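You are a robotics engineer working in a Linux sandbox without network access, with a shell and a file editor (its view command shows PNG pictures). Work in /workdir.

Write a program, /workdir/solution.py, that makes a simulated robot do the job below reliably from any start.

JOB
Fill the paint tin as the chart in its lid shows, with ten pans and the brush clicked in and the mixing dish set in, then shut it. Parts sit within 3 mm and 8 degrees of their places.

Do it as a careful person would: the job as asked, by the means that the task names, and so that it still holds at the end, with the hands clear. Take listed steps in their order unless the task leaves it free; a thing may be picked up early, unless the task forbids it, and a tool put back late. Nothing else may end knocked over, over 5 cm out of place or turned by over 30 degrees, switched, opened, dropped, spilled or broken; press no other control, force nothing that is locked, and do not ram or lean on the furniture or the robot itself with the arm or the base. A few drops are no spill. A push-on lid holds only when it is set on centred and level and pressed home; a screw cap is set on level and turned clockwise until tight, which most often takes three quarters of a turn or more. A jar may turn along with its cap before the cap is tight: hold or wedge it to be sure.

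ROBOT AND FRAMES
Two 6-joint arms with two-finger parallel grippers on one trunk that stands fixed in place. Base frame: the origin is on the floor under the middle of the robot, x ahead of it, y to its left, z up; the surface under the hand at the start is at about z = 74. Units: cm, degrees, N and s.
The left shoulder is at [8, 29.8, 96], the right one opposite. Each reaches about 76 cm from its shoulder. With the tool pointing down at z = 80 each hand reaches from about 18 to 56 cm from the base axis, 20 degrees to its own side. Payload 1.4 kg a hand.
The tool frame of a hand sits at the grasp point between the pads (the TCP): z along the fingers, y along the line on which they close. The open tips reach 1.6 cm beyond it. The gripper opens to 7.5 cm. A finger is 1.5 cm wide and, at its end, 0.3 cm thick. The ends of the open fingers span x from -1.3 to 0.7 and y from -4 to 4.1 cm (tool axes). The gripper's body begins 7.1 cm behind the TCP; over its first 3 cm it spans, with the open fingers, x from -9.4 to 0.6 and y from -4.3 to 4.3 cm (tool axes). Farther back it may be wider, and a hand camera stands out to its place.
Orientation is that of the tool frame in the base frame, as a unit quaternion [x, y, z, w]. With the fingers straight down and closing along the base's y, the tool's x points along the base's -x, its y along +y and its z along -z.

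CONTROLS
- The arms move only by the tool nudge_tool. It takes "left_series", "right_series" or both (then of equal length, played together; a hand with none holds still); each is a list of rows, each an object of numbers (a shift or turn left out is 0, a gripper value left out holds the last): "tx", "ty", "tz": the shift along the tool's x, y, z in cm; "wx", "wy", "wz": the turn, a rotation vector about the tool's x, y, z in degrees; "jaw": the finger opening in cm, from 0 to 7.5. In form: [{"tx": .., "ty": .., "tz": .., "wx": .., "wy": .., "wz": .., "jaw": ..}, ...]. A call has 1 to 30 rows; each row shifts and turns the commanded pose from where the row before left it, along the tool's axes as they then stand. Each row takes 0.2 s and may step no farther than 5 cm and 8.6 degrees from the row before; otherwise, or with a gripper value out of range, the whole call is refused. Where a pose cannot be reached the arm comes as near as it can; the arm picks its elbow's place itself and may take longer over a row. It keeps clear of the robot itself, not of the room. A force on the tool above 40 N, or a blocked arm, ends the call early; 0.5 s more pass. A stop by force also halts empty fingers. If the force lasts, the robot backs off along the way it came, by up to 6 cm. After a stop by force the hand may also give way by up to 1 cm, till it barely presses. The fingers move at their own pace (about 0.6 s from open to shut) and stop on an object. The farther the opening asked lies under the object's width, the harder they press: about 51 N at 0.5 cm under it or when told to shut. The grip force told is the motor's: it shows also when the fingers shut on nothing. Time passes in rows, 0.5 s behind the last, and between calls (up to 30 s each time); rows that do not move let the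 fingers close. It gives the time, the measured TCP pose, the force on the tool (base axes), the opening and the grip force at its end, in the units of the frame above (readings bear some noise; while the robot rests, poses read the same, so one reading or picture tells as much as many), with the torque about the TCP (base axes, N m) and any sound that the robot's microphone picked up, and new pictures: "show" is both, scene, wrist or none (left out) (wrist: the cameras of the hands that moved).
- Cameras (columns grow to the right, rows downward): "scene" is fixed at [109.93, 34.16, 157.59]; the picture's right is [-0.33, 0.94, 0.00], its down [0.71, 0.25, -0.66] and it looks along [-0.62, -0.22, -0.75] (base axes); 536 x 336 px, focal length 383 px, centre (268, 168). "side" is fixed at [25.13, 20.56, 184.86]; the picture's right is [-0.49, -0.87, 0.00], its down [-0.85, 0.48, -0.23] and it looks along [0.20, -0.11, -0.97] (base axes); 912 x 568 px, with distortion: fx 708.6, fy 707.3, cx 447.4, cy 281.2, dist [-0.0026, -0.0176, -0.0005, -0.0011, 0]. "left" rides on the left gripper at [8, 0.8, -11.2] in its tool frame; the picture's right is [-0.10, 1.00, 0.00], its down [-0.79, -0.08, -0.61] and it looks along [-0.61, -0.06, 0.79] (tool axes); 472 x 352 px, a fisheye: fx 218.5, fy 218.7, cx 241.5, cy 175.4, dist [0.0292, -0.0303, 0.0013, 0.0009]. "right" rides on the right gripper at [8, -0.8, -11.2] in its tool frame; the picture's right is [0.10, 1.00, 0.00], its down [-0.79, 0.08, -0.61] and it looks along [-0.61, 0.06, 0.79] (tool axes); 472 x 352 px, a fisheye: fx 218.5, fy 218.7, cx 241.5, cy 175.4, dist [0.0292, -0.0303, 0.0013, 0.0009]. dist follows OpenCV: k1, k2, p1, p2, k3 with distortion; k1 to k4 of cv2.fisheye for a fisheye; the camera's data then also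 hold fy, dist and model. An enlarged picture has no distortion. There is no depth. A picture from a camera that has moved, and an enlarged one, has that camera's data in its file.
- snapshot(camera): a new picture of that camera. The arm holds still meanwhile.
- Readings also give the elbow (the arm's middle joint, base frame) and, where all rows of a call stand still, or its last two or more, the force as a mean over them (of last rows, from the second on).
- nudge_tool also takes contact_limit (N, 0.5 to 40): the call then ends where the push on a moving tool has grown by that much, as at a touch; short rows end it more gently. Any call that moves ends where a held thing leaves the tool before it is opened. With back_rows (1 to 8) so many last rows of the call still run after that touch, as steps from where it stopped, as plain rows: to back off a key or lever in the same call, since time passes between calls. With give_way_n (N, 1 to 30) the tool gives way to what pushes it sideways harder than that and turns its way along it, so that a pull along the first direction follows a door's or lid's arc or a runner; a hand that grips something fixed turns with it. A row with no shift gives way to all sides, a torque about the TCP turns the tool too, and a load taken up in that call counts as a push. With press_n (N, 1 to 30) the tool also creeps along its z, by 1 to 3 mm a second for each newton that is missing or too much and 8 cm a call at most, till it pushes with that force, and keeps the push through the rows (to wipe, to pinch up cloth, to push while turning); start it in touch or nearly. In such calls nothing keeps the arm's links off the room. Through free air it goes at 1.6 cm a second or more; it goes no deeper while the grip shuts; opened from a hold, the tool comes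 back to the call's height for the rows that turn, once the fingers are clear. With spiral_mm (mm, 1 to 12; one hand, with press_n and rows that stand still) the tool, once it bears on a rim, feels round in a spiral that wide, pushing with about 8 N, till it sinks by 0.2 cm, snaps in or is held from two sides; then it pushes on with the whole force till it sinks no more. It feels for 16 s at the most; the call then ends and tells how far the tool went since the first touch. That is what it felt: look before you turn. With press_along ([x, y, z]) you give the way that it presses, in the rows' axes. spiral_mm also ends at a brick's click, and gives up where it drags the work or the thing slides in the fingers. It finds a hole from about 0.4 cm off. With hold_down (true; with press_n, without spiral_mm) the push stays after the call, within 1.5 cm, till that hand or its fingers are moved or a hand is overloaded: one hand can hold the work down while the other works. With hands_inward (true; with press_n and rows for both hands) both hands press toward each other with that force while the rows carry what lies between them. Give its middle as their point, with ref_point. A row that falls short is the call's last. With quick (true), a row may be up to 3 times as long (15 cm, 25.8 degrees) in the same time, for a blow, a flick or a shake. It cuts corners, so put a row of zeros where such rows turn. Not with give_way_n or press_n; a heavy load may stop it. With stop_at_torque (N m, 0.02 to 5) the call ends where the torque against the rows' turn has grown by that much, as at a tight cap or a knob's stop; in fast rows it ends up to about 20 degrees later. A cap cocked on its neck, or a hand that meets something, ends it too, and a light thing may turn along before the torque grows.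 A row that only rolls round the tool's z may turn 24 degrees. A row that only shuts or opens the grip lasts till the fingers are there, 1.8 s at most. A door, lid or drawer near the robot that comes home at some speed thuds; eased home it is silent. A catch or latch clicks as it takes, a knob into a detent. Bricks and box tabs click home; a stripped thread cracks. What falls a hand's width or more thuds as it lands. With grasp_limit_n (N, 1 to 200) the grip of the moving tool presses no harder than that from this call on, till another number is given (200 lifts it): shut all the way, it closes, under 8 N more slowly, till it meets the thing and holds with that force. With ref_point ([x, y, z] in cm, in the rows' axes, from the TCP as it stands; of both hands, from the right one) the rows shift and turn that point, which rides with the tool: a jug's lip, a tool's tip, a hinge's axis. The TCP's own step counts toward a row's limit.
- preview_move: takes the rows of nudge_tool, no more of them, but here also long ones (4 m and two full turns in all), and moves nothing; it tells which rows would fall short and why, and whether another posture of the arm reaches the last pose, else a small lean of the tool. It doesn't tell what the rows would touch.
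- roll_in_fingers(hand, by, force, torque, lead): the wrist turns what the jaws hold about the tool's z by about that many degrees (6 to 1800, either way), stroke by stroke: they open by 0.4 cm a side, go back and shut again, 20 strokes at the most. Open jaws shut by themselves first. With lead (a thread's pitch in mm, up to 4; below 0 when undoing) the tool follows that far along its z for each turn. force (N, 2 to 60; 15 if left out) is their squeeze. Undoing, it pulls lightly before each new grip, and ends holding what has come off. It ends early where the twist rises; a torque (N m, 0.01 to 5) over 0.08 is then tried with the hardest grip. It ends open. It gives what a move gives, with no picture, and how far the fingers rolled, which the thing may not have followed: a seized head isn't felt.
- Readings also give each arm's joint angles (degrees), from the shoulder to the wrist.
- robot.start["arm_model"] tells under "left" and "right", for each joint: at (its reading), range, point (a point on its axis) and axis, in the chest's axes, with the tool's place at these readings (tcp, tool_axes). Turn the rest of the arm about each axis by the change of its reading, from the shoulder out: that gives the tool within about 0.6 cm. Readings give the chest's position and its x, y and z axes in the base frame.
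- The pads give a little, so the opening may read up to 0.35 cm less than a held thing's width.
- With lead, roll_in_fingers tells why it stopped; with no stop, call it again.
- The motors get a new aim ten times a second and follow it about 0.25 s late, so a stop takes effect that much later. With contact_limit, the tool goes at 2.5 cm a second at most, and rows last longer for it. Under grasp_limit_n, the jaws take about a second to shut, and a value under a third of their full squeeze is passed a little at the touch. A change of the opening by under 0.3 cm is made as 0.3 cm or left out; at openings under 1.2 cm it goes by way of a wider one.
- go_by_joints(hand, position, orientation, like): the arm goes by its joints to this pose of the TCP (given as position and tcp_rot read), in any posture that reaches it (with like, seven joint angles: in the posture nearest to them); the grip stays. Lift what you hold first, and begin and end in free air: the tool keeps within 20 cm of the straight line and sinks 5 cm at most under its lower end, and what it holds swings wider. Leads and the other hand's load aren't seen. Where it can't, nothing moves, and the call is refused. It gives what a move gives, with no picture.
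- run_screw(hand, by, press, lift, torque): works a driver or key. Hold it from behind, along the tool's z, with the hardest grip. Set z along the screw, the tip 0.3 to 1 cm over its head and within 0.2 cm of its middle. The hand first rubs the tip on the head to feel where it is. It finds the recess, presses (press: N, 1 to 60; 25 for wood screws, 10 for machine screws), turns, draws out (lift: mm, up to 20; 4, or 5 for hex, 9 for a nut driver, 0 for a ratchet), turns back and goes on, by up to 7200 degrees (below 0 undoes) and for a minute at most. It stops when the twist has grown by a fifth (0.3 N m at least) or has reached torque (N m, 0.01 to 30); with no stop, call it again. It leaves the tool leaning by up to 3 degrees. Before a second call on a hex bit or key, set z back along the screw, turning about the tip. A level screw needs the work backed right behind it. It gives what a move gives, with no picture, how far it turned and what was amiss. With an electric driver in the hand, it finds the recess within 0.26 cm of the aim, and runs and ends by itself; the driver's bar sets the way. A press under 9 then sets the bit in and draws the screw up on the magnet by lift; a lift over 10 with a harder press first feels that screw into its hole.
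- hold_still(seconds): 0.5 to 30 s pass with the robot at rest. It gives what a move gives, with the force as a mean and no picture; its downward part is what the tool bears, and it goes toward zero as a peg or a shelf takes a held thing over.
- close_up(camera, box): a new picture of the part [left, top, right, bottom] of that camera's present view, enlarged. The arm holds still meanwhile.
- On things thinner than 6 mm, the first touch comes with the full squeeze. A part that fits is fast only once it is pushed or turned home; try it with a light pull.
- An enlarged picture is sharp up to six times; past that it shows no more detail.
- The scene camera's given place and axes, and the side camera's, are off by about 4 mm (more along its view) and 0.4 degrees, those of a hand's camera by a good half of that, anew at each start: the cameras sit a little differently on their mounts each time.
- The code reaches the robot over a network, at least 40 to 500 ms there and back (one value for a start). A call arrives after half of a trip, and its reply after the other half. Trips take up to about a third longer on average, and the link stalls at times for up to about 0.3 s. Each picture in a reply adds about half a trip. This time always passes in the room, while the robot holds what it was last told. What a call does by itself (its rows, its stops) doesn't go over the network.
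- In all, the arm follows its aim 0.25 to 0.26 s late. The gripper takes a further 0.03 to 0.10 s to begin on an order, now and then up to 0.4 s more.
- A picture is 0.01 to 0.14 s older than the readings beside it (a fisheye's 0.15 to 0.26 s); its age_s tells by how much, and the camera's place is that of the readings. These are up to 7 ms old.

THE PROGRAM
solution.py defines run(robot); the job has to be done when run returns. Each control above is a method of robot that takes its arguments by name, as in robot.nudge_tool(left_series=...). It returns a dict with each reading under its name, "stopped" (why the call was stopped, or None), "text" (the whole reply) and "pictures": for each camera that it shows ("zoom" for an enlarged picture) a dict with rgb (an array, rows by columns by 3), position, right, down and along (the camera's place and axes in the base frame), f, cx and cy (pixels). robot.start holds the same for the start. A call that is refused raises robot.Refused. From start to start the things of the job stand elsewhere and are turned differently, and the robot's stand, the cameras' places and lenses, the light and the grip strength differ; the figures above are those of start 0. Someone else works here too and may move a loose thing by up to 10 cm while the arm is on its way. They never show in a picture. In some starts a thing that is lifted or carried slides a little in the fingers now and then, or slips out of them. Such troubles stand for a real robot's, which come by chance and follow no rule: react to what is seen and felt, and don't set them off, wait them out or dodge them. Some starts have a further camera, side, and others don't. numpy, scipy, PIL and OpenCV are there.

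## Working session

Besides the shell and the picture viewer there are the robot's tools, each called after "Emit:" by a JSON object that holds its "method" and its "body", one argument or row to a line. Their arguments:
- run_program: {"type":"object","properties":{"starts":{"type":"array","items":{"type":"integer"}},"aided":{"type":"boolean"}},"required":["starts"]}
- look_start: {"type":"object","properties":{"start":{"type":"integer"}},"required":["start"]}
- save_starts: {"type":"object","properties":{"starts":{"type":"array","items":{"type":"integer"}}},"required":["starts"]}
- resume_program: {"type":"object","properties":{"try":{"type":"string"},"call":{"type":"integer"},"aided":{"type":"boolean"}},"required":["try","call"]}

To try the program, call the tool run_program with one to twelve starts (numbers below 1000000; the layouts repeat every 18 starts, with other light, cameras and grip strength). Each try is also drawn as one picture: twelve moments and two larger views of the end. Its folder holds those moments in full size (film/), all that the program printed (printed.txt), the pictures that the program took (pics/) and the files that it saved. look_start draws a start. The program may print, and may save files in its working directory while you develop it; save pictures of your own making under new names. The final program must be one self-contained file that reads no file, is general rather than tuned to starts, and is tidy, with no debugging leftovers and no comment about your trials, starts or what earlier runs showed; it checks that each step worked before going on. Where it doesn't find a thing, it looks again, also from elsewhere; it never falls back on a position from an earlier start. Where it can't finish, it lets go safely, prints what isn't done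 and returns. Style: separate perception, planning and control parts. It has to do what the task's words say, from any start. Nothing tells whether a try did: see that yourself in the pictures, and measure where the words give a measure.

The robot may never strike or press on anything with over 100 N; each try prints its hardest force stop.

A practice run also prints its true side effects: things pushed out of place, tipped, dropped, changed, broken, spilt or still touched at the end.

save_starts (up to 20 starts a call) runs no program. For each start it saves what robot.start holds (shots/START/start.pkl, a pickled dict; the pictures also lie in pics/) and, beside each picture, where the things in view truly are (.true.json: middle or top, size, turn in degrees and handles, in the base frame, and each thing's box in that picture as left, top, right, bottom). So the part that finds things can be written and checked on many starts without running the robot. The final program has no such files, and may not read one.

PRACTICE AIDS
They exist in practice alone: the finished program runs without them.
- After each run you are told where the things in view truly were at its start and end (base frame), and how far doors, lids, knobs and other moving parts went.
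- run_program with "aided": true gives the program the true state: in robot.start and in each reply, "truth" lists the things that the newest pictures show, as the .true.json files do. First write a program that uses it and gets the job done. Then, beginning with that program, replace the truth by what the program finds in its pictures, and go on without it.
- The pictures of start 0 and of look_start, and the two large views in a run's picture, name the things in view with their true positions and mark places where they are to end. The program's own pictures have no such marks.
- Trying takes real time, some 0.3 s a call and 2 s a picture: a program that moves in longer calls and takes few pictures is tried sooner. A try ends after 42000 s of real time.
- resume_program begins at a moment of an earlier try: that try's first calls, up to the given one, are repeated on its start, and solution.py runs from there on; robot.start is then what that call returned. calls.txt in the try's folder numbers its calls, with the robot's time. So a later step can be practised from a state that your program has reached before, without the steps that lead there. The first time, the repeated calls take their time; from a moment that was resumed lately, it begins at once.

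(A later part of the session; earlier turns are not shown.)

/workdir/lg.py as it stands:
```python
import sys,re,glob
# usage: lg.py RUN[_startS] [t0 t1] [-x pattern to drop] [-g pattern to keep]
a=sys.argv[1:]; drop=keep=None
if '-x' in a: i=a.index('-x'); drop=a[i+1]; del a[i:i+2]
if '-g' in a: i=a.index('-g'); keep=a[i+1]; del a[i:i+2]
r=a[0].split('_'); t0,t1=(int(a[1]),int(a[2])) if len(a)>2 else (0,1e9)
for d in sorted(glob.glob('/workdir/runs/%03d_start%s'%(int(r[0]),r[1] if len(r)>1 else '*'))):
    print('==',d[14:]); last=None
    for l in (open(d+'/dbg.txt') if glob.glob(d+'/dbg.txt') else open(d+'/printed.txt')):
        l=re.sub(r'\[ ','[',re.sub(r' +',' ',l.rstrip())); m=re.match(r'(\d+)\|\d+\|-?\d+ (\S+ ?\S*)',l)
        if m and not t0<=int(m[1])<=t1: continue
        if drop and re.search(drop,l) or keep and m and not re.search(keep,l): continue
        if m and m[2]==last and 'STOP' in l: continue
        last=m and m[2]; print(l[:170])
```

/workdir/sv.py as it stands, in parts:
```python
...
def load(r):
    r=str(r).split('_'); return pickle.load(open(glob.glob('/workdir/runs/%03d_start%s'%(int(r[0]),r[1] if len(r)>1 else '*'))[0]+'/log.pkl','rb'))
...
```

```bash
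cd /workdir && cat src/x2.py; cat sv.py; cat crop.py
```

```text
import pickle,sys,traceback
np.set_printoptions(precision=2, suppress=True, linewidth=250, legacy='1.25')
LOG=[]; CLOCK=[0]; OUT=open('dbg.txt','w')
def _f(a):
    if isinstance(a,(float,np.floating)): return '%.2f'%a
    if isinstance(a,(list,tuple)): return '('+' '.join(_f(x) for x in a)+')'
    return str(a)
def dbg(tag,*a):
    if tag=='view':
        v=a[0]; LOG.append(dict(view={k:b for k,b in v.__dict__.items() if k not in('rgb','whiteness','cover')},png=cv2.imencode('.jpg',v.rgb,[1,97,cv2.IMWRITE_JPEG_SAMPLING_FACTOR,cv2.IMWRITE_JPEG_SAMPLING_FACTOR_444])[1],cover=cv2.imencode('.png',v.cover)[1],notes=[])); return
    if tag=='data':
        LOG[-1].update(a[0]); return
    line=tag+' '+' '.join(_f(x) for x in a); print('%d|%d|%d'%(CLOCK[0],CALLS[0],len(LOG)-1),line,file=OUT,flush=True)
    if LOG: LOG[-1]['notes'].append(line)
CALLS=[0]; LAST=[None]
class _Spy:
    def __init__(s,r): s.r=r; s.start=r.start; s.Refused=r.Refused; s.truth={t['name']:t for t in r.start.get('truth',[])}
    def __getattr__(s,n):
        def f(**k):
            r=LAST[0]=getattr(s.r,n)(**k); CALLS[0]+=1; CLOCK[0]=r.get('clock',CLOCK[0])
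            for t in r.get('truth',[]): s.truth[t['name']]=t
            if r.get('stopped') or 'out of reach' in r.get('text',''): h='left' if 'left' in str(r.get('stopped') or k) else 'right'; dbg('STOP',n,str(r.get('stopped'))[:70],[l[:110] for l in r['text'].splitlines() if 'reach' in l],np.round(r[h+'_joint angles']),r[h+'_contact_force'])
            for l in r.get('text','').splitlines():
                if l.startswith('heard'): dbg(l)
            return r
        return f
_run=run
def run(robot):
    global SPY
    SPY=_Spy(robot)
    try: _run(SPY)
    finally: pickle.dump(LOG,open('log.pkl','wb'))

def LIDNOW(hand):
    r=SPY.r.nudge_tool(**{hand.side+'_series':[{}]},show='scene'); T={t['name']:t for t in r.get('truth',[])}
    return round(180-T.get('paint tin lid',{}).get('now',999),1),[T.get('paint tin',{}).get(k) for k in('centre','yaw','tilt')]

def TRUE(hand,scene,held):
    r=SPY.r.nudge_tool(**{hand.side+'_series':[{}]},show='both'); T={**SPY.truth,**{t['name']:t for t in r.get('truth',[])}}
    t=T['paint tin']; m=pose(turn([0,0,t['yaw']]),np.array(t['centre'])-[0,0,.6])
    b=[v for k,v in T.items() if held.name in k.split()[:1]+[{'pocket':'brush','mixing':'dish'}.get(k.split()[0])] and 'rest' not in k][0]
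    e=inverse(scene.tin)@hand.tool@held.pose
    return 'true',apply(inverse(m),b['centre']),wrap(b['yaw']-t['yaw'],180),b['tilt'],t['tilt'],'est',e[:3,3],round(wrap(heading(e[:3,1 if held.name=='brush' else 0]),180),1),round(np.degrees(e[2,1]),1),'held',held.position

Arm.force=property(lambda s:np.array(s.reply[s.side+"_contact_force"]))
from dev import *
import sys
def load(r):
    r=str(r).split('_'); return pickle.load(open(glob.glob('/workdir/runs/%03d_start%s'%(int(r[0]),r[1] if len(r)>1 else '*'))[0]+'/log.pkl','rb'))
if __name__=='__main__':
    L=load(sys.argv[1]); ids=[int(i) for i in sys.argv[2:]]
    ims=[]
    for i in ids:
        im=unkeep(L[i]).rgb[:,:,::-1]; S=330 if len(ids)>4 else 472
        o=np.zeros((S,S,3),np.uint8); k=S/max(im.shape[:2]); im=cv2.resize(im,None,fx=k,fy=k,interpolation=cv2.INTER_AREA); o[:im.shape[0],:im.shape[1]]=im[:S,:S]; ims.append(o)
    mont(ims,4 if len(ids)>4 else len(ids),'v/m.png',[str(i) for i in ids])
from dev import *
from sv import load
import sys
# crop.py RUN_start:idx[:cx,cy,half] ...  -> enlarged crops
ims=[]; cache={}
for a in sys.argv[1:]:
    p=a.split(':'); L=cache.get(p[0]) or cache.setdefault(p[0],load(p[0])); im=unkeep(L[int(p[1])]).rgb[:,:,::-1]
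    if len(p)>2:
        x,y,h=map(int,p[2].split(',')); im=im[max(y-h,0):y+h,max(x-h,0):x+h]
    k=440/max(im.shape[:2]); im=cv2.resize(im,None,fx=k,fy=k,interpolation=cv2.INTER_CUBIC); o=np.zeros((440,440,3),np.uint8); o[:im.shape[0],:im.shape[1]]=im[:440,:440]
    ims.append((255*(o/255)**0.75).astype(np.uint8))
mont(ims,3,'v/m.png',sys.argv[1:])
```

```bash
cd /workdir && python3 sv.py 51_42 133 138 139 140 141 142 143 144
```

```text
(no output)
```

View /workdir/v/m.png

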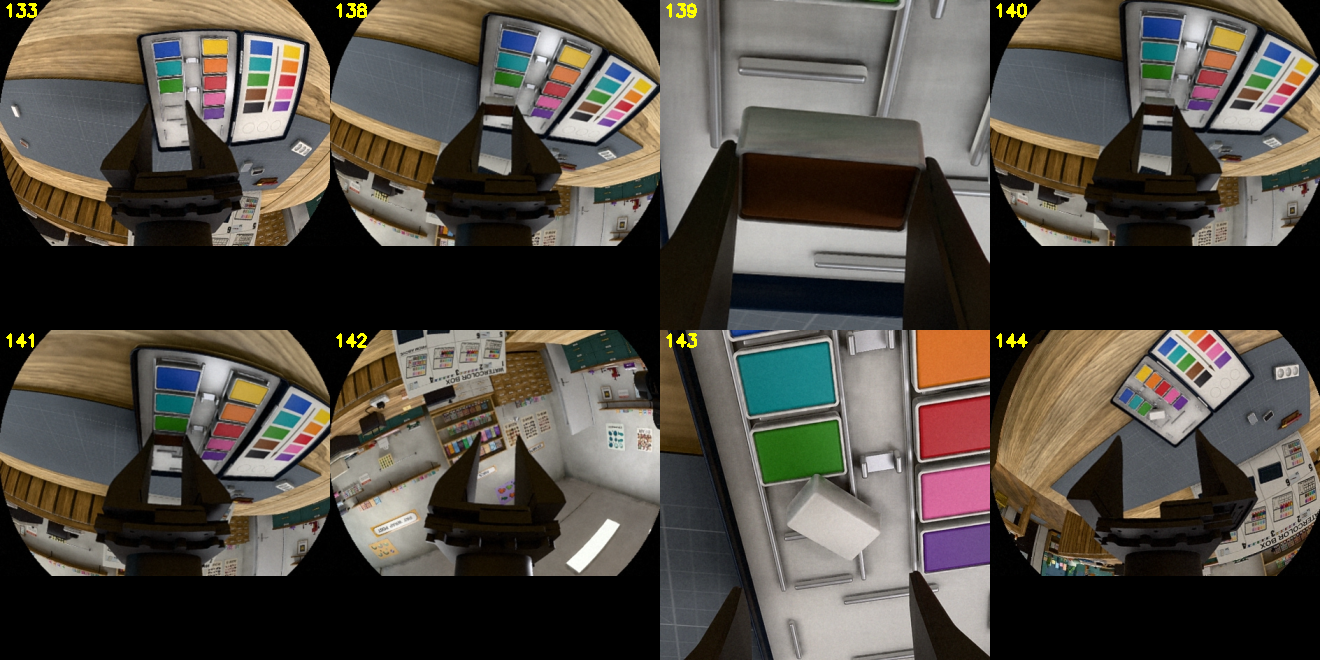

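```bash
cd /workdir && cat src/p_survey.py
```

```text
# =============================================================================
# Control: looking for things
# =============================================================================

# Hand (0 left, 1 right), azimuth and tilt of the poses from which the table is surveyed.
STATIONS = [(0, 10, 17), (0, -25, 17), (1, -25, 17), (1, 10, 17), (0, 45, 17), (0, 80, 17), (0, 75, -8),
            (0, 25, -8), (0, -25, -8), (1, -55, 17), (1, -25, -8), (1, 25, -8), (1, 50, 17), (1, 80, 4)]

# Ever finer surveys: the least strength of a spot, how often it may be looked at, the number of stations.
SURVEYS = [(5.0, 1, 5), (2.3, 2, len(STATIONS)), (1.6, 2, len(STATIONS))]


def visit_stations(hands, scene):
    """Go to each station in turn, and give the hand that is there."""
    for index, azimuth, tilt in STATIONS:
        hand = hands[index]
        hand.go(hand.station(azimuth, *((34, 103) if tilt > 0 else (26, 97)), tilt), scene.fence, jaw=7.5)
        yield hand


def sight_tin(hand, scene):
    """Look for the open tin anywhere before the hand. Gives the view and the tin's fit or None."""
    view = hand.look()
    ahead = view.position + 17.0 * unit(view.pose[:3, 2] * [1, 1, 0])
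    rough = search_tin(view, shift(*(ahead[:2] - [0, 5.9]), TABLE_Z + 0.8), 24.0, np.arange(0, 360, 8), 0.5)
    view = hand.zoom(apply(rough, [0, 5.9, 0]), 16.0)
    fit = find_tin(view, rough, 8.0, scene.chart)
    dbg('tin', fit and (fit.share, fit.count, fit.pose[:3, 3], read_chart(view, fit)))
    return view, fit if fit is not None and abs(fit.pose[2, 3] - TABLE_Z) < 6.0 else None


def survey_tin(hands, scene):
    """Find the open tin; if its chart is not known, read it until two views agree."""
    charts = []
    for first in visit_stations(hands, scene):
        for hand in itertools.chain([first], glances(hands, scene)):
            view, fit = sight_tin(hand, scene)
            if fit is None:
                break
            scene.tin, scene.raised = fit.pose, fit.extra[0]
            charts.append(read_chart(view, fit))
            scene.chart = scene.chart or (charts[-1] if charts[-1] in charts[:-1] else None)
            if scene.chart:
                return True
    return False


def see_tin(hand, scene, held=None):
    """Measure the tin anew from where the hand is. False if it is not in sight."""
    view = hand.look()
    if held is not None:
        cover_solid(view, apply(hand.tool, held.corners), 0.15)
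    for part in scene.seated_parts():
        cover_solid(view, part.corners, 0.15)
    fit = track_tin(view, scene.tin, scene.raised, scene.chart)
    dbg('see tin', fit and (fit.share, fit.count, step_between(scene.tin, fit.pose), fit.extra))
    if fit is not None:
        scene.tin, scene.raised = fit.pose, fit.extra[0]
    return fit is not None


def examine(hand, scene, done, least, wanted, tin_too=False):
    """Look closely at the spots in view, the plainest first, until done() holds."""
    checked = []
    for place, strength in find_spots(hand.look()):
        if done() or strength < least or len(checked) >= 14:
            break
        if (wanted(place) and (tin_too or not scene.on_tin(place, 1.0))
                and all(length(place - other) > 3.5 for other in checked)):
            checked.append(place)
            parts = find_parts(hand.zoom(place, 7.5), place)
            dbg('spot', place, strength, [(part.name, part.share) for part in parts])
            scene.absorb(parts, tin_too)
    return checked


def survey_parts(hands, scene, survey, done):
    """Search the table from station after station, until done() holds."""
    least, tries, stations = survey
    checked = []

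    def wanted(place):
        in_reach = min(length((place - hand.kin.shoulder)[:2]) for hand in hands) < 73.0 and place[0] > 5.0
        return (in_reach and length((place - hand.tool[:3, 3])[:2]) < 42.0
                and all(part.distance(place) > 2.0 for part in scene.loose if part.name != "blank")
                and sum(length(place - other) < 2.5 for other in checked) < tries)

    for hand in itertools.islice(visit_stations(hands, scene), stations):
        checked += examine(hand, scene, done, least, wanted)
        if done():
            break


def look_out(hand, place):
    """A pose from which the hand's camera overlooks the surroundings of a place."""
    offset = (place - hand.kin.shoulder)[:2]
    azimuth = heading(offset) * hand.outward
    radius = np.clip(length(offset) - 6.0, 22.0, 48.0)
    return hand.station(azimuth, radius, 93.0, np.interp(radius, (22.0, 48.0), (-5.0, 20.0)))


def search_near(hand, scene, name, place):
    """Look for a part round the place where it was lost, also on the tin."""
    for side in (0.0, 12.0, -12.0):
        hand.go(look_out(hand, place + side * unit(np.cross(UP, place - hand.kin.shoulder))), scene.fence, jaw=7.5)
        if length((place - scene.tin[:3, 3])[:2]) < 28.0:
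            see_tin(hand, scene)
        for tin_too in (False, True):
            examine(hand, scene, lambda: scene.get(name) is not None, 2.0,
                    lambda spot: length((spot - place)[:2]) < 16.0 and scene.on_tin(spot, 1.0) == tin_too, tin_too)
        if scene.get(name) is not None:
            return True
    return False


def glances(hands, scene):
    """Overlook the tin from straight ahead, then from either side; gives the hand each time."""
    middle = apply(scene.tin, [0, 3.0, 0])
    hand = nearest_hand(hands, middle)
    for side in (0.0, 10.0, -10.0):
        place = middle + side * unit(np.cross(UP, middle - hand.kin.shoulder))
        hand.go(shift(z=2.0) @ look_out(hand, place), scene.fence, jaw=7.5)
        yield hand


def look_round_tin(hands, scene):
    """Measure the tin anew, and take in what lies near it. False if it is nowhere to be found."""
    middle = apply(scene.tin, [0, 5.9, 0])
    hand = nearest_hand(hands, middle)
    hand.go(look_out(hand, middle), scene.fence, jaw=7.5)
    if not see_tin(hand, scene):
        return survey_tin(hands, scene)
    examine(hand, scene, lambda: False, 3.5, lambda spot: scene.on_tin(spot, 12.0)
            and all(part.distance(spot) > 2.0 for part in scene.loose))
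    return True
```

```bash
cd /workdir && sed -n 470,490p runs/051_start42/calls.txt | cut -c1-700
```

```text
470 779.5 s close_up
471 780.0 s snapshot
472 782.5 s nudge_tool
473 782.8 s snapshot
474 784.6 s nudge_tool
475 786.2 s nudge_tool
476 787.8 s nudge_tool
477 789.4 s nudge_tool
478 791.1 s nudge_tool
479 793.2 s nudge_tool
480 794.8 s nudge_tool
481 796.8 s nudge_tool
482 799.0 s nudge_tool
483 799.3 s snapshot
484 805.9 s nudge_tool
485 807.1 s go_by_joints
486 810.9 s nudge_tool
487 811.9 s go_by_joints
488 812.2 s close_up
489 815.5 s nudge_tool
490 816.5 s go_by_joints
```

```bash
cd /workdir && cat src/h_kin.py; cat > t78.py <<'E'
from dev import *
from sv import load
L=load('51_42')
for i in range(138,145):
    v=L[i]['view']; print(i, np.round(v['pose'][:3,3],2), np.round(v['pose'][:3,2],2))
E
python3 t78.py
```

```text
# =============================================================================
# Planning: the arm's kinematics
# =============================================================================

MOVING_JOINTS = [0, 1, 3, 4, 5, 6]
SQUARE_POSTURE = np.array([0.0, 0.0, 90.0, 90.0, 90.0, 0.0])
DOWN = np.diag([-1.0, 1.0, -1.0])
LEAST_BEND = 19.0

# The plate that carries the arms: its upper front corner from the left shoulder, its depth and thickness.
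PLATE_CORNER, PLATE_DEPTH, PLATE_THICKNESS = np.array([10.0, 13.4, -10.0]), 24.0, 6.0

# Balls (x, y, z, radius) in the tool's frame round the fingers, the gripper, the camera and its line of sight.
HAND_BALLS = np.array([[x, y, z, radius] for x, z, radius in ((-1.2, -2.0, 1.2), (-1.4, -8.6, 2.5), (-7.4, -8.6, 2.5))
                       for y in (-2.3, 2.3)] + [[-4.4, 0.0, -14.0, 3.5], [9.5, 0.0, -13.5, 2.5]]
                      + [[0.72 * back, 0.0, -back, 0.0] for back in (4.0, 7.0, 9.5)])


def hand_turn(yaw, tilt=0.0):
    """The tool pointing down, turned about the vertical, its tips swung away from its camera."""
    return turn([0, 0, yaw]) @ turn([0, -tilt, 0]) @ DOWN


class Kinematics:
    """One arm's forward and inverse kinematics, from the model that the robot gives.

    The joints are: swivel, shoulder, elbow, wrist pitch, wrist yaw and roll.
    """

    def __init__(self, start, hand):
        model = start["arm_model"][hand]
        chest = pose(np.array(start["chest axes"]).T, start["chest position"])
        self.home = np.array(model["at"])[MOVING_JOINTS]
        self.low, self.high = np.array(model["range"])[MOVING_JOINTS].T
        self.points = apply(chest, np.array(model["point"])[MOVING_JOINTS])
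        self.axes = unit(np.array(model["axis"])[MOVING_JOINTS] @ chest[:3, :3].T)
        u, _, vt = np.linalg.svd(np.array(model["tool_axes"]).T)
        self.tool = chest @ pose(u @ vt, model["tcp"])

        tool, points, axes = self.chain(SQUARE_POSTURE)
        self.shoulder = np.r_[points[0, :2], points[1, 2]]
        self.facing = heading(points[3] - points[0])
        ahead = turn([0, 0, self.facing])[:, 0]
        wrist = np.r_[points[5, :2], points[4, 2]]
        self.wrist = apply(inverse(tool), wrist)
        self.offset = (points[1] - points[0]) @ ahead
        self.links = [length(b - a) for a, b in zip(points[1:4], [*points[2:4], wrist])]
        self.plate = np.abs(self.shoulder) + PLATE_CORNER
        self.straight = 90.0 - angle_between(points[3] - points[2], UP)
        self.signs = np.sign([axes[0, 2], axes[4] @ ahead, axes[5] @ tool[:3, 2]])

    def chain(self, joints):
        """The tool's pose, and a point on and the direction of each joint's axis."""
        rotation, offset = np.eye(3), np.zeros(3)
        points, axes = np.empty((6, 3)), np.empty((6, 3))
        for i in range(6):
            points[i], axes[i] = rotation @ self.points[i] + offset, rotation @ self.axes[i]
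            rotation = rotation @ turn(self.axes[i] * (joints[i] - self.home[i]))
            offset = points[i] - rotation @ self.points[i]
        return pose(rotation, offset) @ self.tool, points, axes

    def forward(self, joints):
        return self.chain(joints)[0]

    def jacobian(self, joints, point=None):
        """The shift of the TCP, or of a given point, per degree of each joint."""
        tool, points, axes = self.chain(joints)
        return np.radians(np.cross(axes, (tool[:3, 3] if point is None else point) - points)).T

    def solve(self, tools):
        """The joints, elbow up, for one pose or many; too far a pose gives a straight arm."""
        tools = np.asarray(tools)
        wrist = tools[..., :3, :3] @ self.wrist + tools[..., :3, 3] - self.shoulder
        swivel = np.arctan2(wrist[..., 1], wrist[..., 0])

        def in_plane(v):
            c, s = np.cos(swivel), np.sin(swivel)
            return v[..., 0] * c + v[..., 1] * s, v[..., 1] * c - v[..., 0] * s, v[..., 2]

        out, side, up = in_plane(tools[..., :3, 2])
        pitch, yaw = np.arctan2(out, up) % (2 * np.pi), np.arcsin(np.clip(side, -1, 1))
        out, side, up = in_plane(tools[..., :3, 1])
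        roll = np.arctan2(up * np.sin(pitch) - out * np.cos(pitch),
                          side * np.cos(yaw) - (out * np.sin(pitch) + up * np.cos(pitch)) * np.sin(yaw))
        upper, fore, hand = self.links
        out = np.hypot(wrist[..., 0], wrist[..., 1]) - self.offset - hand * np.sin(pitch)
        up = wrist[..., 2] - hand * np.cos(pitch)
        bend = np.arccos(np.clip((out ** 2 + up ** 2 - upper ** 2 - fore ** 2) / (2 * upper * fore), -1, 1))
        lift = np.arctan2(out, up) - np.arctan2(fore * np.sin(bend), upper + fore * np.cos(bend))
        swivel, lift, bend, pitch, yaw, roll = np.degrees([swivel, lift, bend, pitch, yaw, roll])
        elbow = bend + self.straight
        return np.stack([self.signs[0] * (swivel - self.facing), lift, elbow, pitch - lift - elbow,
                         90.0 + self.signs[1] * yaw, self.signs[2] * roll], -1)

    def reaches(self, tool):
        joints = self.solve(tool)
        return np.minimum(joints - self.low, self.high - joints).min() > 1.0 and joints[2] > LEAST_BEND - 3.0

    def off_plate(self, points):
        """How far points are from the plate that carries the arms, and from the space under it."""
        return np.linalg.norm(np.maximum(np.abs(points) - self.plate, 0.0), axis=-1)

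    def clearance(self, tools):
        """How far the hand keeps from the plate."""
        return (self.off_plate(carried(tools, HAND_BALLS[:, :3])) - HAND_BALLS[:, 3]).min(-1)

    def strain(self, tools):
        """A cost for poses near the arm's limits or near the plate; infinite for those beyond them."""
        joints, clearance = self.solve(tools), self.clearance(tools)
        margin = np.minimum(joints - self.low, self.high - joints).min(-1)
        elbow = joints[..., 2]
        cost = (np.maximum(10.0 - margin, 0.0) / 4 + (np.maximum(42.0 - elbow, 0.0) / 12) ** 2
                + 1.6 * np.maximum(3.0 - clearance, 0.0) ** 2)
        return np.where((margin > 3.0) & (elbow > LEAST_BEND) & (clearance > 0.3), cost, np.inf)
138 [29.86  4.96 87.83] [ 0.82  0.26 -0.5 ]
139 [30.8   6.11 86.93] [ 0.83  0.26 -0.49]
140 [30.8   6.1  86.92] [ 0.83  0.26 -0.49]
141 [30.51  5.89 85.1 ] [ 0.82  0.25 -0.52]
142 [ 29.04   6.69 115.13] [0.9  0.35 0.25]
143 [32.63  8.29 93.36] [ 0.69  0.09 -0.72]
144 [ 29.3   17.73 102.75] [ 0.6  -0.39 -0.7 ]
```

```bash
cd /workdir && python3 lg.py 51_39 1040 1300 -x "spot|see tin" | head -70; python3 lg.py 51_40 1180 1400 -x "spot|see tin" | head -60
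```

```text
== 051_start39
1042|738|242 see shut None
1042|739|243 LID open False
1042|739|243 swing 3.05 1 [-3.69 17.55 2.29] 0 100.00
1056|746|245 pinch [0.27 -0.11 1.41]
1059|748|246 pinch [0.12 0.01 -0. ]
1060|749|246 pinched 0.19
1065|751|247 firm [-0.28 -0.34 -0.28 -0.22 -0.06 1.06] 0.19 [-3. -8.6 3.8] (97.20 ((41.20 19.00 75.50) -132.00 1))
1071|754|247 left lid (96.70 ((41.20 19.00 75.40) -132.00 0))
1087|760|248 see shut None
1087|761|249 LID standing False
1100|765|249 pushed [0.1 -0.8 1.7] (177.40 ((41.20 19.00 75.40) -132.00 0))
1106|769|250 see shut (1.00 128 [1.2 0.13 -0.09 0.38 0.99 2.85])
1106|769|250 LID down False
1109|772|251 see shut (1.00 98 [-0.7 -0.27 0.03 0.29 0.79 1.04])
1112|774|252 see shut None
1117|778|253 see shut (1.00 128 [0.62 0.23 0.08 -0.23 -0.72 -0.94])
1117|778|253 LID down False
1120|781|254 see shut (1.00 98 [-0.57 -0.23 -0.07 0.29 0.52 0.96])
1123|783|255 see shut None
1128|787|256 see shut (1.00 128 [0.53 0.18 0.06 -0.24 -0.54 -0.86])
1128|787|256 LID down False
1131|790|257 see shut (1.00 98 [-0.52 -0.19 -0.08 0.29 0.63 0.77])
1134|792|258 see shut None
1139|796|259 see shut (1.00 128 [0.54 0.16 0.07 -0.38 -0.58 -0.85])
1139|796|259 LID down False
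1142|799|260 see shut (1.00 98 [-0.58 -0.17 -0.06 0.38 0.74 0.94])
1145|801|261 see shut (0.97 77 [-0.17 -0.12 0.04 0.07 -0.46 -0.3 ])
1145|801|261 poke 0.20
1152|805|261 press 6 [-1.4 0.3 7.5] False
1153|806|261 heard: click
1153|806|261 press 11 [-0.7 0.7 9.7] True
1159|811|262 see shut (1.00 128 [0.79 0.37 -0.2 1.91 -0.62 -0.71])
1159|811|262 LID down False
1162|814|263 see shut (1.00 98 [-0.63 -0.23 0. 0.08 0.48 0.72])
1165|816|264 see shut None
1170|820|265 see shut (1.00 128 [0.65 0.24 0. 0.02 -0.55 -0.65])
1170|820|265 LID down False
1173|823|266 see shut (1.00 96 [-0.66 -0.25 -0.03 -0.13 0.75 0.73])
1176|825|267 see shut None
1181|829|268 see shut (1.00 128 [0.64 0.21 0.04 0.04 -0.75 -0.77])
1181|829|268 LID down False
1184|832|269 see shut (1.00 98 [-0.64 -0.21 -0.04 0.12 0.72 0.79])
1187|834|270 see shut None
1192|838|271 see shut (1.00 128 [0.64 0.25 0.07 -0.04 -0.75 -0.82])
1192|838|271 LID down False
1195|841|272 see shut (1.00 98 [-0.67 -0.26 -0.03 -0.07 0.75 0.78])
1198|843|273 see shut None
== 051_start40
1182|750|245 see shut None
1182|751|246 LID open False
1182|751|246 swing 7.79 0 [-3.69 17.55 2.29] 0 90.00
1191|756|248 pinch [-0.06 0.42 1. ]
1194|758|249 pinch [-0.16 0.17 0.24]
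1197|760|250 pinch [-0.06 -0.01 0.04]
1198|761|250 pinched 0.20
1204|763|251 firm [0.92 -0.79 -0.02 1.57 2.54 1.22] 0.23 [-5.4 0.6 5.2] (84.30 ((52.60 12.40 75.40) -170.00 0))
1206|764|251 STOP nudge_tool None (left hand out of reach, approached as far as the arm can: row 1 (row 1: joint 4 at its end (1 is at the should) [12. 58. 0. 114. -87. 6
1210|766|251 left lid (83.40 ((52.60 12.40 75.40) -170.00 0))
1217|769|252 see shut None
1217|770|253 LID standing False
1231|774|253 pushed [0.3 -0.5 2. ] (177.40 ((52.60 12.40 75.40) -170.00 0))
1238|778|254 see shut (1.00 128 [-0.39 1.06 0.39 -2.87 0.24 1.82])
1238|778|254 LID down False
1241|781|255 see shut (1.00 111 [-0.06 -0.77 -0.08 -0.28 0.02 0.25])
1245|783|256 see shut None
1250|787|257 see shut (1.00 128 [0.08 0.77 0.19 0.18 -0.03 -0.24])
1250|787|257 LID down False
1253|790|258 see shut (1.00 109 [0.02 -0.8 -0.2 -0.35 -0.05 0.32])
1257|792|259 see shut None
1262|796|260 see shut (1.00 128 [0.04 0.9 0.19 0.64 0.1 -0.42])
1262|796|260 LID down False
1266|799|261 see shut (0.99 110 [-0.06 -0.83 -0.2 -0.44 -0.18 0.25])
1269|801|262 see shut None
1275|805|263 see shut (1.00 128 [0.04 0.8 0.19 0.38 0.2 -0.24])
1275|805|263 LID down False
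1278|808|264 see shut (1.00 110 [-0.04 -0.84 -0.17 -0.44 -0.25 0.32])
1281|810|265 see shut None
1287|814|266 see shut (1.00 128 [0.03 0.8 0.18 0.44 0.28 -0.17])
1287|814|266 LID down False
1290|817|267 see shut (0.99 109 [-0.02 -0.68 -0.21 -0.11 -0.33 -0. ])
1293|819|268 see shut None
1299|823|269 see shut (1.00 128 [0.01 0.57 0.21 0.15 0.32 0.1 ])
1299|823|269 LID down False
1302|826|270 see shut (1.00 109 [0.06 -0.68 -0.22 -0.22 -0.44 0.03])
1306|828|271 see shut None
1311|832|272 see shut (1.00 128 [-0.02 0.75 0.21 0.11 0.43 -0.2 ])
1311|832|272 LID down False
1314|835|273 see shut (1.00 109 [-0.06 -0.82 -0.16 -0.42 -0.29 0.29])
1318|837|274 see shut None
1323|841|275 see shut (1.00 128 [0.05 0.87 0.18 0.43 0.17 -0.23])
1323|841|275 LID down False
1327|844|276 see shut (0.99 107 [-0.02 -0.75 -0.23 -0.04 -0.2 0.09])
1330|846|277 see shut None
```

```bash
cd /workdir && python3 lg.py 51_38 812 1040 -x "spot" | head -120
```

```text
== 051_start38
813|593|178 take (0.89 8.31 [-0.07 -0.24 -1.03 0.01 0.73 0.54])
818|596|179 take (0.82 0.37 [-0.1 -0.14 -0.01 -0.23 -0.34 0.18])
819|597|179 gripped 2.92 59.00
827|602|180 see tin (1.00 152 [0.06 -0.07 0.16 -0.53 -0.53 0.12] [0.26])
829|603|180 line up 0.08
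829|604|181 held (0.71 [-0. -0.06 0.06 -0.03 0.32 -0.17])
829|605|182 see tin (1.00 105 [-0.15 0.01 -0.24 0.08 0.11 0.07] [0.28])
832|606|182 line up 0.13
834|607|182 line up 0.12
837|608|182 line up 0.09
839|609|182 line up 0.24
842|610|182 line up 0.07
842|611|183 held (0.73 [-0. -0.03 -0.02 -0.15 -0.34 -0.13])
842|612|184 see tin (1.00 128 [0. -0.05 -0. 0.13 0.02 -0.08] [0.24])
845|613|184 line up 0.02
845|614|185 held (0.61 [-0. 0.21 0.18 0.93 -0.06 0.33])
845|615|186 see tin (1.00 124 [-0.01 -0. -0.03 0.04 0.1 -0.02] [0.27])
847|616|186 line up 0.10
847|617|187 held (0.63 [0. 0.04 0.03 0.06 -0.05 0.08])
847|618|188 see tin (1.00 117 [0.02 -0.01 -0. 0.13 0.03 0.01] [0.28])
850|619|188 line up 0.08
853|620|188 line up 0.31
855|621|188 line up 0.14
858|622|188 line up 0.09
858|623|189 held (0.61 [-0. 0.06 0.04 0.17 -0.2 0.08])
858|624|190 see tin (1.00 118 [-0.01 0.01 -0.03 -0.08 -0.03 0.02] [0.26])
860|626|191 see tin (1.00 125 [-0.06 -0.15 0. 0.05 0.07 -0.15] [0.29])
860|626|191 sunk 0.02 0.58 [-6.4 3. 4.1] False
862|627|191 press 6 [-4.9 2.3 7.4] False
867|632|192 see tin (0.94 135 [-0.2 0.06 0.16 -0.09 0.05 -0.03] [0.28])
867|633|193 seated dish (0.83 [0.13 -0.46 0.1 -3.05 0.15 -0.52])
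871|636|194 see tin (0.97 217 [-0.16 0.4 -0.22 0.65 0.01 0.11] [0.34])
871|640|198 DONE dish False True
871|640|198 PART brush 0 brush [63.24 39.77 75.26]
878|643|199 hover brush ((brush 0.97)) [-0.71 -0.37 0.28 -0.74 0.02 0.82]
878|643|199 plan 3.39 4 16 0.90 True
882|645|200 aim (0.91 1.87 [64.18 40.31 75.54])
884|647|201 aim (0.91 0.07 [64.18 40.39 75.66])
888|650|202 astride (0.88 [0.06 -0. -0.2 ] 0.62 [-0.4 0.1 4.1])
891|652|202 closing 1.54 [64.03 41.23 76.92]
893|654|202 closing 1.24 [64.14 41.21 76.89]
894|655|202 closing 0.81 [64.15 41.22 76.85]
894|655|202 rise -0.11
895|656|202 gripped 0.81 34.00
904|661|203 see tin (0.99 288 [0.3 -0.43 0.16 -0.04 0.04 -0.13] [0.15])
907|662|203 line up 0.34
907|663|204 held (0.88 [-0.01 0.08 -0. -1.2 -0. -0.35])
907|664|205 see tin (1.00 334 [0.01 0.09 -0.09 -0.01 0.27 0.08] [0.16])
910|665|205 line up 0.09
912|666|205 line up 0.29
915|667|205 line up 0.19
917|668|205 line up 0.04
917|669|206 held (0.91 [0.03 0.1 -0. -2.81 -0. -0.59])
917|670|207 see tin (0.99 298 [0.04 -0.03 -0.03 -0. -0.09 0.01] [0.14])
919|672|208 see tin (0.98 279 [-0.07 -0.11 -0.03 0.13 0.06 -0.12] [0.11])
919|672|208 on clips 0.05 0.24
919|672|208 sunk 0.19 0.05 [-5.3 2.5 6.2] False
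919|672|208 dodge 0.00
921|674|209 see tin (0.98 280 [-0.02 -0.06 0.07 0.01 -0.08 -0.09] [0.1])
923|676|210 see tin (0.99 292 [-0.01 0.02 0.09 -0.05 -0.07 0.01] [0.12])
923|676|210 pull 0.99 0.92
925|677|210 line up 0.06
925|678|211 held (0.88 [-0.01 -0.01 -0. 2.23 -0. 0.32])
925|679|212 see tin (1.00 307 [0.1 0.15 -0.16 0.06 0.06 0.22] [0.09])
928|680|212 line up 0.08
930|681|212 line up 0.15
933|682|212 line up 0.18
935|683|212 line up 0.11
938|684|212 line up 0.12
940|685|212 line up 0.09
942|686|212 line up 0.17
942|687|213 held (0.93 [0.01 -0.02 0. -0.45 0. -0.24])
942|688|214 see tin (1.00 300 [0.01 0.01 0.03 -0.03 0.11 -0.01] [0.09])
945|689|214 line up 0.03
945|690|215 held (0.95 [0. 0. 0. 0.07 0. 0.05])
945|691|216 see tin (1.00 301 [-0.05 -0.03 -0.02 -0.02 0.01 -0.05] [0.12])
948|693|217 see tin (1.00 284 [-0.01 -0.06 -0.01 0.11 -0.04 -0.05] [0.07])
948|693|217 on clips 0.08 0.11
948|693|217 sunk 0.03 0.05 [-4.2 2.4 4. ] False
949|694|217 press 6 [-1.9 0.4 6.7] False
951|695|217 press 11 [-1.2 0.8 11.6] False
952|696|217 heard: snap
952|696|217 press 16 [-1.1 1.3 17.5] True
957|701|218 see tin (0.99 304 [-0.23 0.07 0.17 0.09 0.06 -0.14] [0.13])
957|702|219 seated brush (0.91 [0.08 0.2 0.08 -0.44 -0. 0.46])
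957|702|219 DONE brush True True
961|705|220 see tin (1.00 311 [-0.06 0.34 -0.25 -0.73 -0.24 0.31] [0.3])
961|706|221 seated black (1.00 [-0.01 -0.06 0.09 -0.24 -0.82 -0.69])
961|707|222 seated blue (1.00 [-0.02 -0.06 0.08 -0.13 -0.45 0.19])
961|708|223 seated brown (1.00 [-0.01 -0.06 0.09 -0.16 -1.03 0.05])
961|709|224 seated brush (0.92 [0.08 0.02 0.08 -0.96 0. 0.2 ])
961|710|225 seated dish (0.84 [0.11 -0.4 0.09 -2.74 -0.03 -0.67])
961|711|226 seated green (1.00 [-0. -0.07 0.09 -0.19 -1.21 0.28])
961|712|227 seated orange (1.00 [-0. -0.07 0.08 -0.24 -1.06 0.03])
961|713|228 seated pink (1.00 [0. -0.08 0.08 -0.23 -0.69 -0.13])
961|714|229 seated purple (1.00 [0. -0.08 0.09 -0.23 -0.56 0.3 ])
961|715|230 seated red (1.00 [0. -0.08 0.09 -0.44 -1.09 0.71])
961|716|231 seated teal (1.00 [-0.01 -0.07 0.08 -0.14 -0.69 -0.39])
961|717|232 seated yellow (1.00 [0.01 -0.08 0.09 -0.52 -1.46 0.11])
961|717|232 CHECK ()
961|717|232 FILLED () ()
965|720|233 see shut None
965|721|234 see tin (0.98 348 [-0.02 -0.07 0.04 -0.08 -0.06 -0.03] [0.3])
965|721|234 LID open False
965|721|234 swing 8.37 0 [-8.75 11.81 2.29] 20 100.00
970|724|235 see tin (0.98 262 [0.37 -0.63 -0.02 -0.73 -0.85 0.37] [0.33])
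973|726|236 see tin (0.97 270 [0. -0.09 -0.07 0.04 -0.1 -0.08] [0.38])
973|726|236 pinch [-0.12 0.09 1.18]
975|728|237 see tin (0.89 220 [0.02 0.1 -0.06 0.03 0.1 0.25] [0.35])
975|728|237 pinch [0.19 0.07 0.04]
977|729|237 pinched 0.21
977|730|238 see tin (0.90 192 [0.01 -0.09 0. 0.04 -0.07 -0.35] [0.3])
981|731|238 firm [0.43 -0.05 -0.43 0.02 0.33 1.34] 0.18 [-3.1 4.8 1.9] (78.70 ((44.30 6.50 75.50) 2.00 1))
984|733|238 swung [0.47 0.06 -0.47 -0.15 0.74 0.52] 0.25 [-2.5 5.8 1.9] (96.20 ((44.30 6.50 75.40) 2.00 0))
990|736|238 RISE 3.62
991|737|238 STOP nudge_tool None (left hand out of reach, approached as far as the arm can: row 1 (row 1: joint 4 at its end (1 is at the should) [50. 57. 0. 43. 87. 111.
992|738|238 left lid (96.20 ((44.30 6.50 75.40) 2.00 0))
997|741|239 see shut None
997|742|240 see tin None
```

```bash
cd /workdir && grep -H "seated dish" runs/0[345]*/dbg.txt | sed 's/runs.//; s/.dbg.txt:/ /' | sed 's/  */ /g' | cut -c1-110
```

```text
032_start1 6793|6280|4742 seated dish (0.70 [ 0.04 0.03 0.05 0.24 -0.58 0.12])
032_start1 7055|6448|4806 seated dish (0.57 [-0.04 0.07 0.08 0.58 1.03 0.17])
032_start1 10235|9470|7146 seated dish (0.55 [-0.06 0.07 0.08 0.74 1.66 0.24])
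032_start1 13371|12458|9497 seated dish (0.57 [-0.04 0.07 0.08 0.44 1.45 0.16])
032_start3 1027|695|212 seated dish (0.84 [ 0.03 -0.01 0.05 -0.69 -0.79 -0.07])
032_start3 1133|780|252 seated dish (0.89 [ 0.09 -0.02 0.05 -0.37 0.77 -0.25])
032_start4 1491|959|282 seated dish (0.84 [-0.07 0.1 0.03 -0.44 1.05 -0.2 ])
032_start4 1729|1120|343 seated dish (0.83 [ 0.03 -0.03 0.07 0.12 -2.16 -0.18])
032_start5 793|559|172 seated dish (0.68 [-0.06 0.11 0.06 -0.12 -0.33 0.2 ])
032_start5 866|618|198 seated dish (0.84 [-0.01 0.02 0.08 -0.88 -2.37 0.32])
039_start1 1453|1027|512 seated dish (0.74 [ 0.08 0.01 0.04 0.3 -0.76 0.01])
039_start1 1523|1075|530 seated dish (0.42 [0.04 0.06 0.08 0.86 0.87 0.21])
039_start8 1205|834|301 seated dish (0.89 [-0.01 -0.06 0.04 0.19 -0.63 0.3 ])
039_start8 1321|914|330 seated dish (0.93 [-0.01 0.03 0.11 0.72 0.47 0.04])
040_start10 918|609|214 seated dish (0.96 [ 0.07 -0.03 0.02 0.26 -0.39 0.17])
040_start10 992|660|234 seated dish (0.87 [ 0.1 0.02 0.04 0.51 -1.12 0.21])
040_start11 1064|729|218 seated dish (0.88 [ 0.04 -0.03 0.06 -0.05 -0.09 0.02])
040_start11 1188|826|254 seated dish (0.86 [-0.09 0.04 0.08 -0.78 1.83 -0.13])
040_start6 928|559|185 seated dish (0.85 [ 0.01 -0.06 0.04 0.13 -0.37 0.33])
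040_start6 1022|620|205 seated dish (0.82 [-0.03 -0. 0.08 0.36 0.68 0.07])
040_start7 5268|4096|2596 seated dish None
040_start9 2431|1371|484 seated dish (0.94 [-0.01 -0. 0.03 0.32 -0.45 0.08])
040_start9 2593|1470|515 seated dish (0.92 [ 0.01 0.04 0.08 0.42 -0.08 0.04])
045_start12 6118|4406|2157 seated dish (0.82 [ 0.04 0.01 0.02 0.2 -0.68 -0.27])
045_start12 6314|4545|2216 seated dish (0.90 [ 0.09 0.04 0.07 0.56 -0.45 -0.24])
045_start12 10131|7386|3713 seated dish (0.87 [ 0.09 0.08 0.07 0.74 -1.12 -0.31])
045_start12 10714|7823|3946 seated dish (0.89 [ 0.09 0.01 0.07 0.51 -0.85 -0.09])
045_start7 1551|1016|427 seated dish (0.89 [0.04 0.06 0.08 0.41 0.74 0.01])
045_start7 2069|1365|522 seated dish (0.45 [0.05 0.24 0.08 0.19 2.11 0.02])
049_start12 806|516|174 seated dish (0.88 [ 0.04 -0.01 0.01 0.17 -0.67 -0.21])
049_start12 901|583|204 seated dish (0.85 [ 0.12 0.1 0.07 0.72 -1.03 -0.28])
049_start13 1254|881|292 seated dish (0.86 [-0.01 -0.1 0.05 0.23 0.11 0.39])
049_start13 1347|947|314 seated dish (0.88 [0.04 0. 0.08 0.44 0.03 0.28])
050_start14 1026|721|236 seated dish (0.92 [-0.06 0.03 0.06 0.63 0.17 0.11])
050_start14 1115|789|261 seated dish (0.86 [ 0.03 0.07 0.07 0.58 -1.35 0.09])
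050_start16 927|670|199 seated dish (0.94 [ 0.03 0.04 0. 0.11 -0.76 0.1 ])
050_start16 1001|728|219 seated dish (0.59 [-0.03 -0.09 0.07 -0.58 0. -0.49])
050_start26 1894|1277|462 seated dish (0.84 [ 0.05 0. 0.03 0.17 -0.23 0.05])
050_start26 1999|1344|488 seated dish (0.87 [ 0.06 0.06 0.07 0.78 -0.28 -0.11])
050_start35 942|618|209 seated dish (0.93 [ 0.06 -0.03 0.01 0.16 -0.18 -0.05])
050_start35 1093|743|280 seated dish (0.77 [-0.02 -0.01 0.07 0.02 1.16 -0.27])
051_start36 952|596|186 seated dish (0.83 [ 0.08 0. 0.02 0.06 -0.53 0.09])
051_start36 1035|650|206 seated dish (0.77 [0.06 0.06 0.07 0.7 1.4 0.25])
051_start37 878|671|281 seated dish (0.81 [ 0.13 -0.07 0.06 0.26 -0.69 0.04])
051_start37 1202|911|377 seated dish (0.80 [-0.04 0. 0.08 -0.67 1.38 -0.34])
051_start38 867|633|193 seated dish (0.83 [ 0.13 -0.46 0.1 -3.05 0.15 -0.52])
051_start38 961|710|225 seated dish (0.84 [ 0.11 -0.4 0.09 -2.74 -0.03 -0.67])
051_start39 972|678|214 seated dish (0.81 [ 0.04 0.01 0.04 -0.83 -0.82 0.04])
051_start39 1036|728|234 seated dish (0.72 [ 0.08 -0.18 0.06 -0.68 -0.23 -0.06])
051_start40 1073|677|216 seated dish (0.73 [ 0.03 0.44 0.09 0.45 -0.27 -0.02])
051_start40 1174|740|237 seated dish (0.87 [ 0.03 -0.09 0.09 0.45 -0.78 -0.02])
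051_start41 969|697|206 seated dish (0.90 [-0.14 0.2 0.02 0.27 -0.08 0.11])
051_start41 1037|750|226 seated dish (0.83 [-0.13 -0.01 0.08 -0.81 -1.59 0.17])
051_start42 3416|2247|966 seated dish (0.85 [ 0.01 -0.02 0.04 0.06 -0.42 0.14])
051_start42 3498|2300|983 seated dish (0.81 [-0.06 0.05 0.08 0.53 0.96 0.17])
051_start42 5647|3757|1609 seated dish (0.79 [-0.03 0.05 0.08 0.56 0.77 0.17])
051_start42 7990|5281|2240 seated dish (0.79 [-0.04 0.07 0.08 0.49 0.81 0.19])
051_start44 1546|863|275 seated dish (0.85 [ 0. 0. 0.06 0.35 -0.18 0.09])
051_start44 1860|1055|355 seated dish (0.87 [-0.03 0.02 0.11 0.68 0.48 -0.2 ])
051_start45 1052|769|273 seated dish (0.95 [ 0.04 -0.13 0.02 -0.09 -0.67 0.1 ])
051_start45 1127|824|293 seated dish (0.94 [ 0.08 0.06 0.07 0.53 -0.27 0.05])
051_start46 885|583|201 seated dish (0.93 [ 0.06 -0.01 0.02 0.11 -0.03 -0.05])
051_start46 977|642|223 seated dish (0.93 [ 0.1 0.09 0.04 0.7 -0.23 -0.13])
051_start47 856|601|180 seated dish (0.87 [ 0.07 -0.06 0.06 -0.15 -0.33 0.06])
051_start47 949|675|209 seated dish (0.73 [-0.3 0.02 0.07 -1.35 4.04 -1.28])
051_start49 998|655|194 seated dish (0.92 [ 0.02 -0.02 0.07 0.42 0.29 0.39])
051_start49 1134|762|244 seated dish (0.93 [0.04 0.01 0.08 0.64 0.06 0.28])
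```

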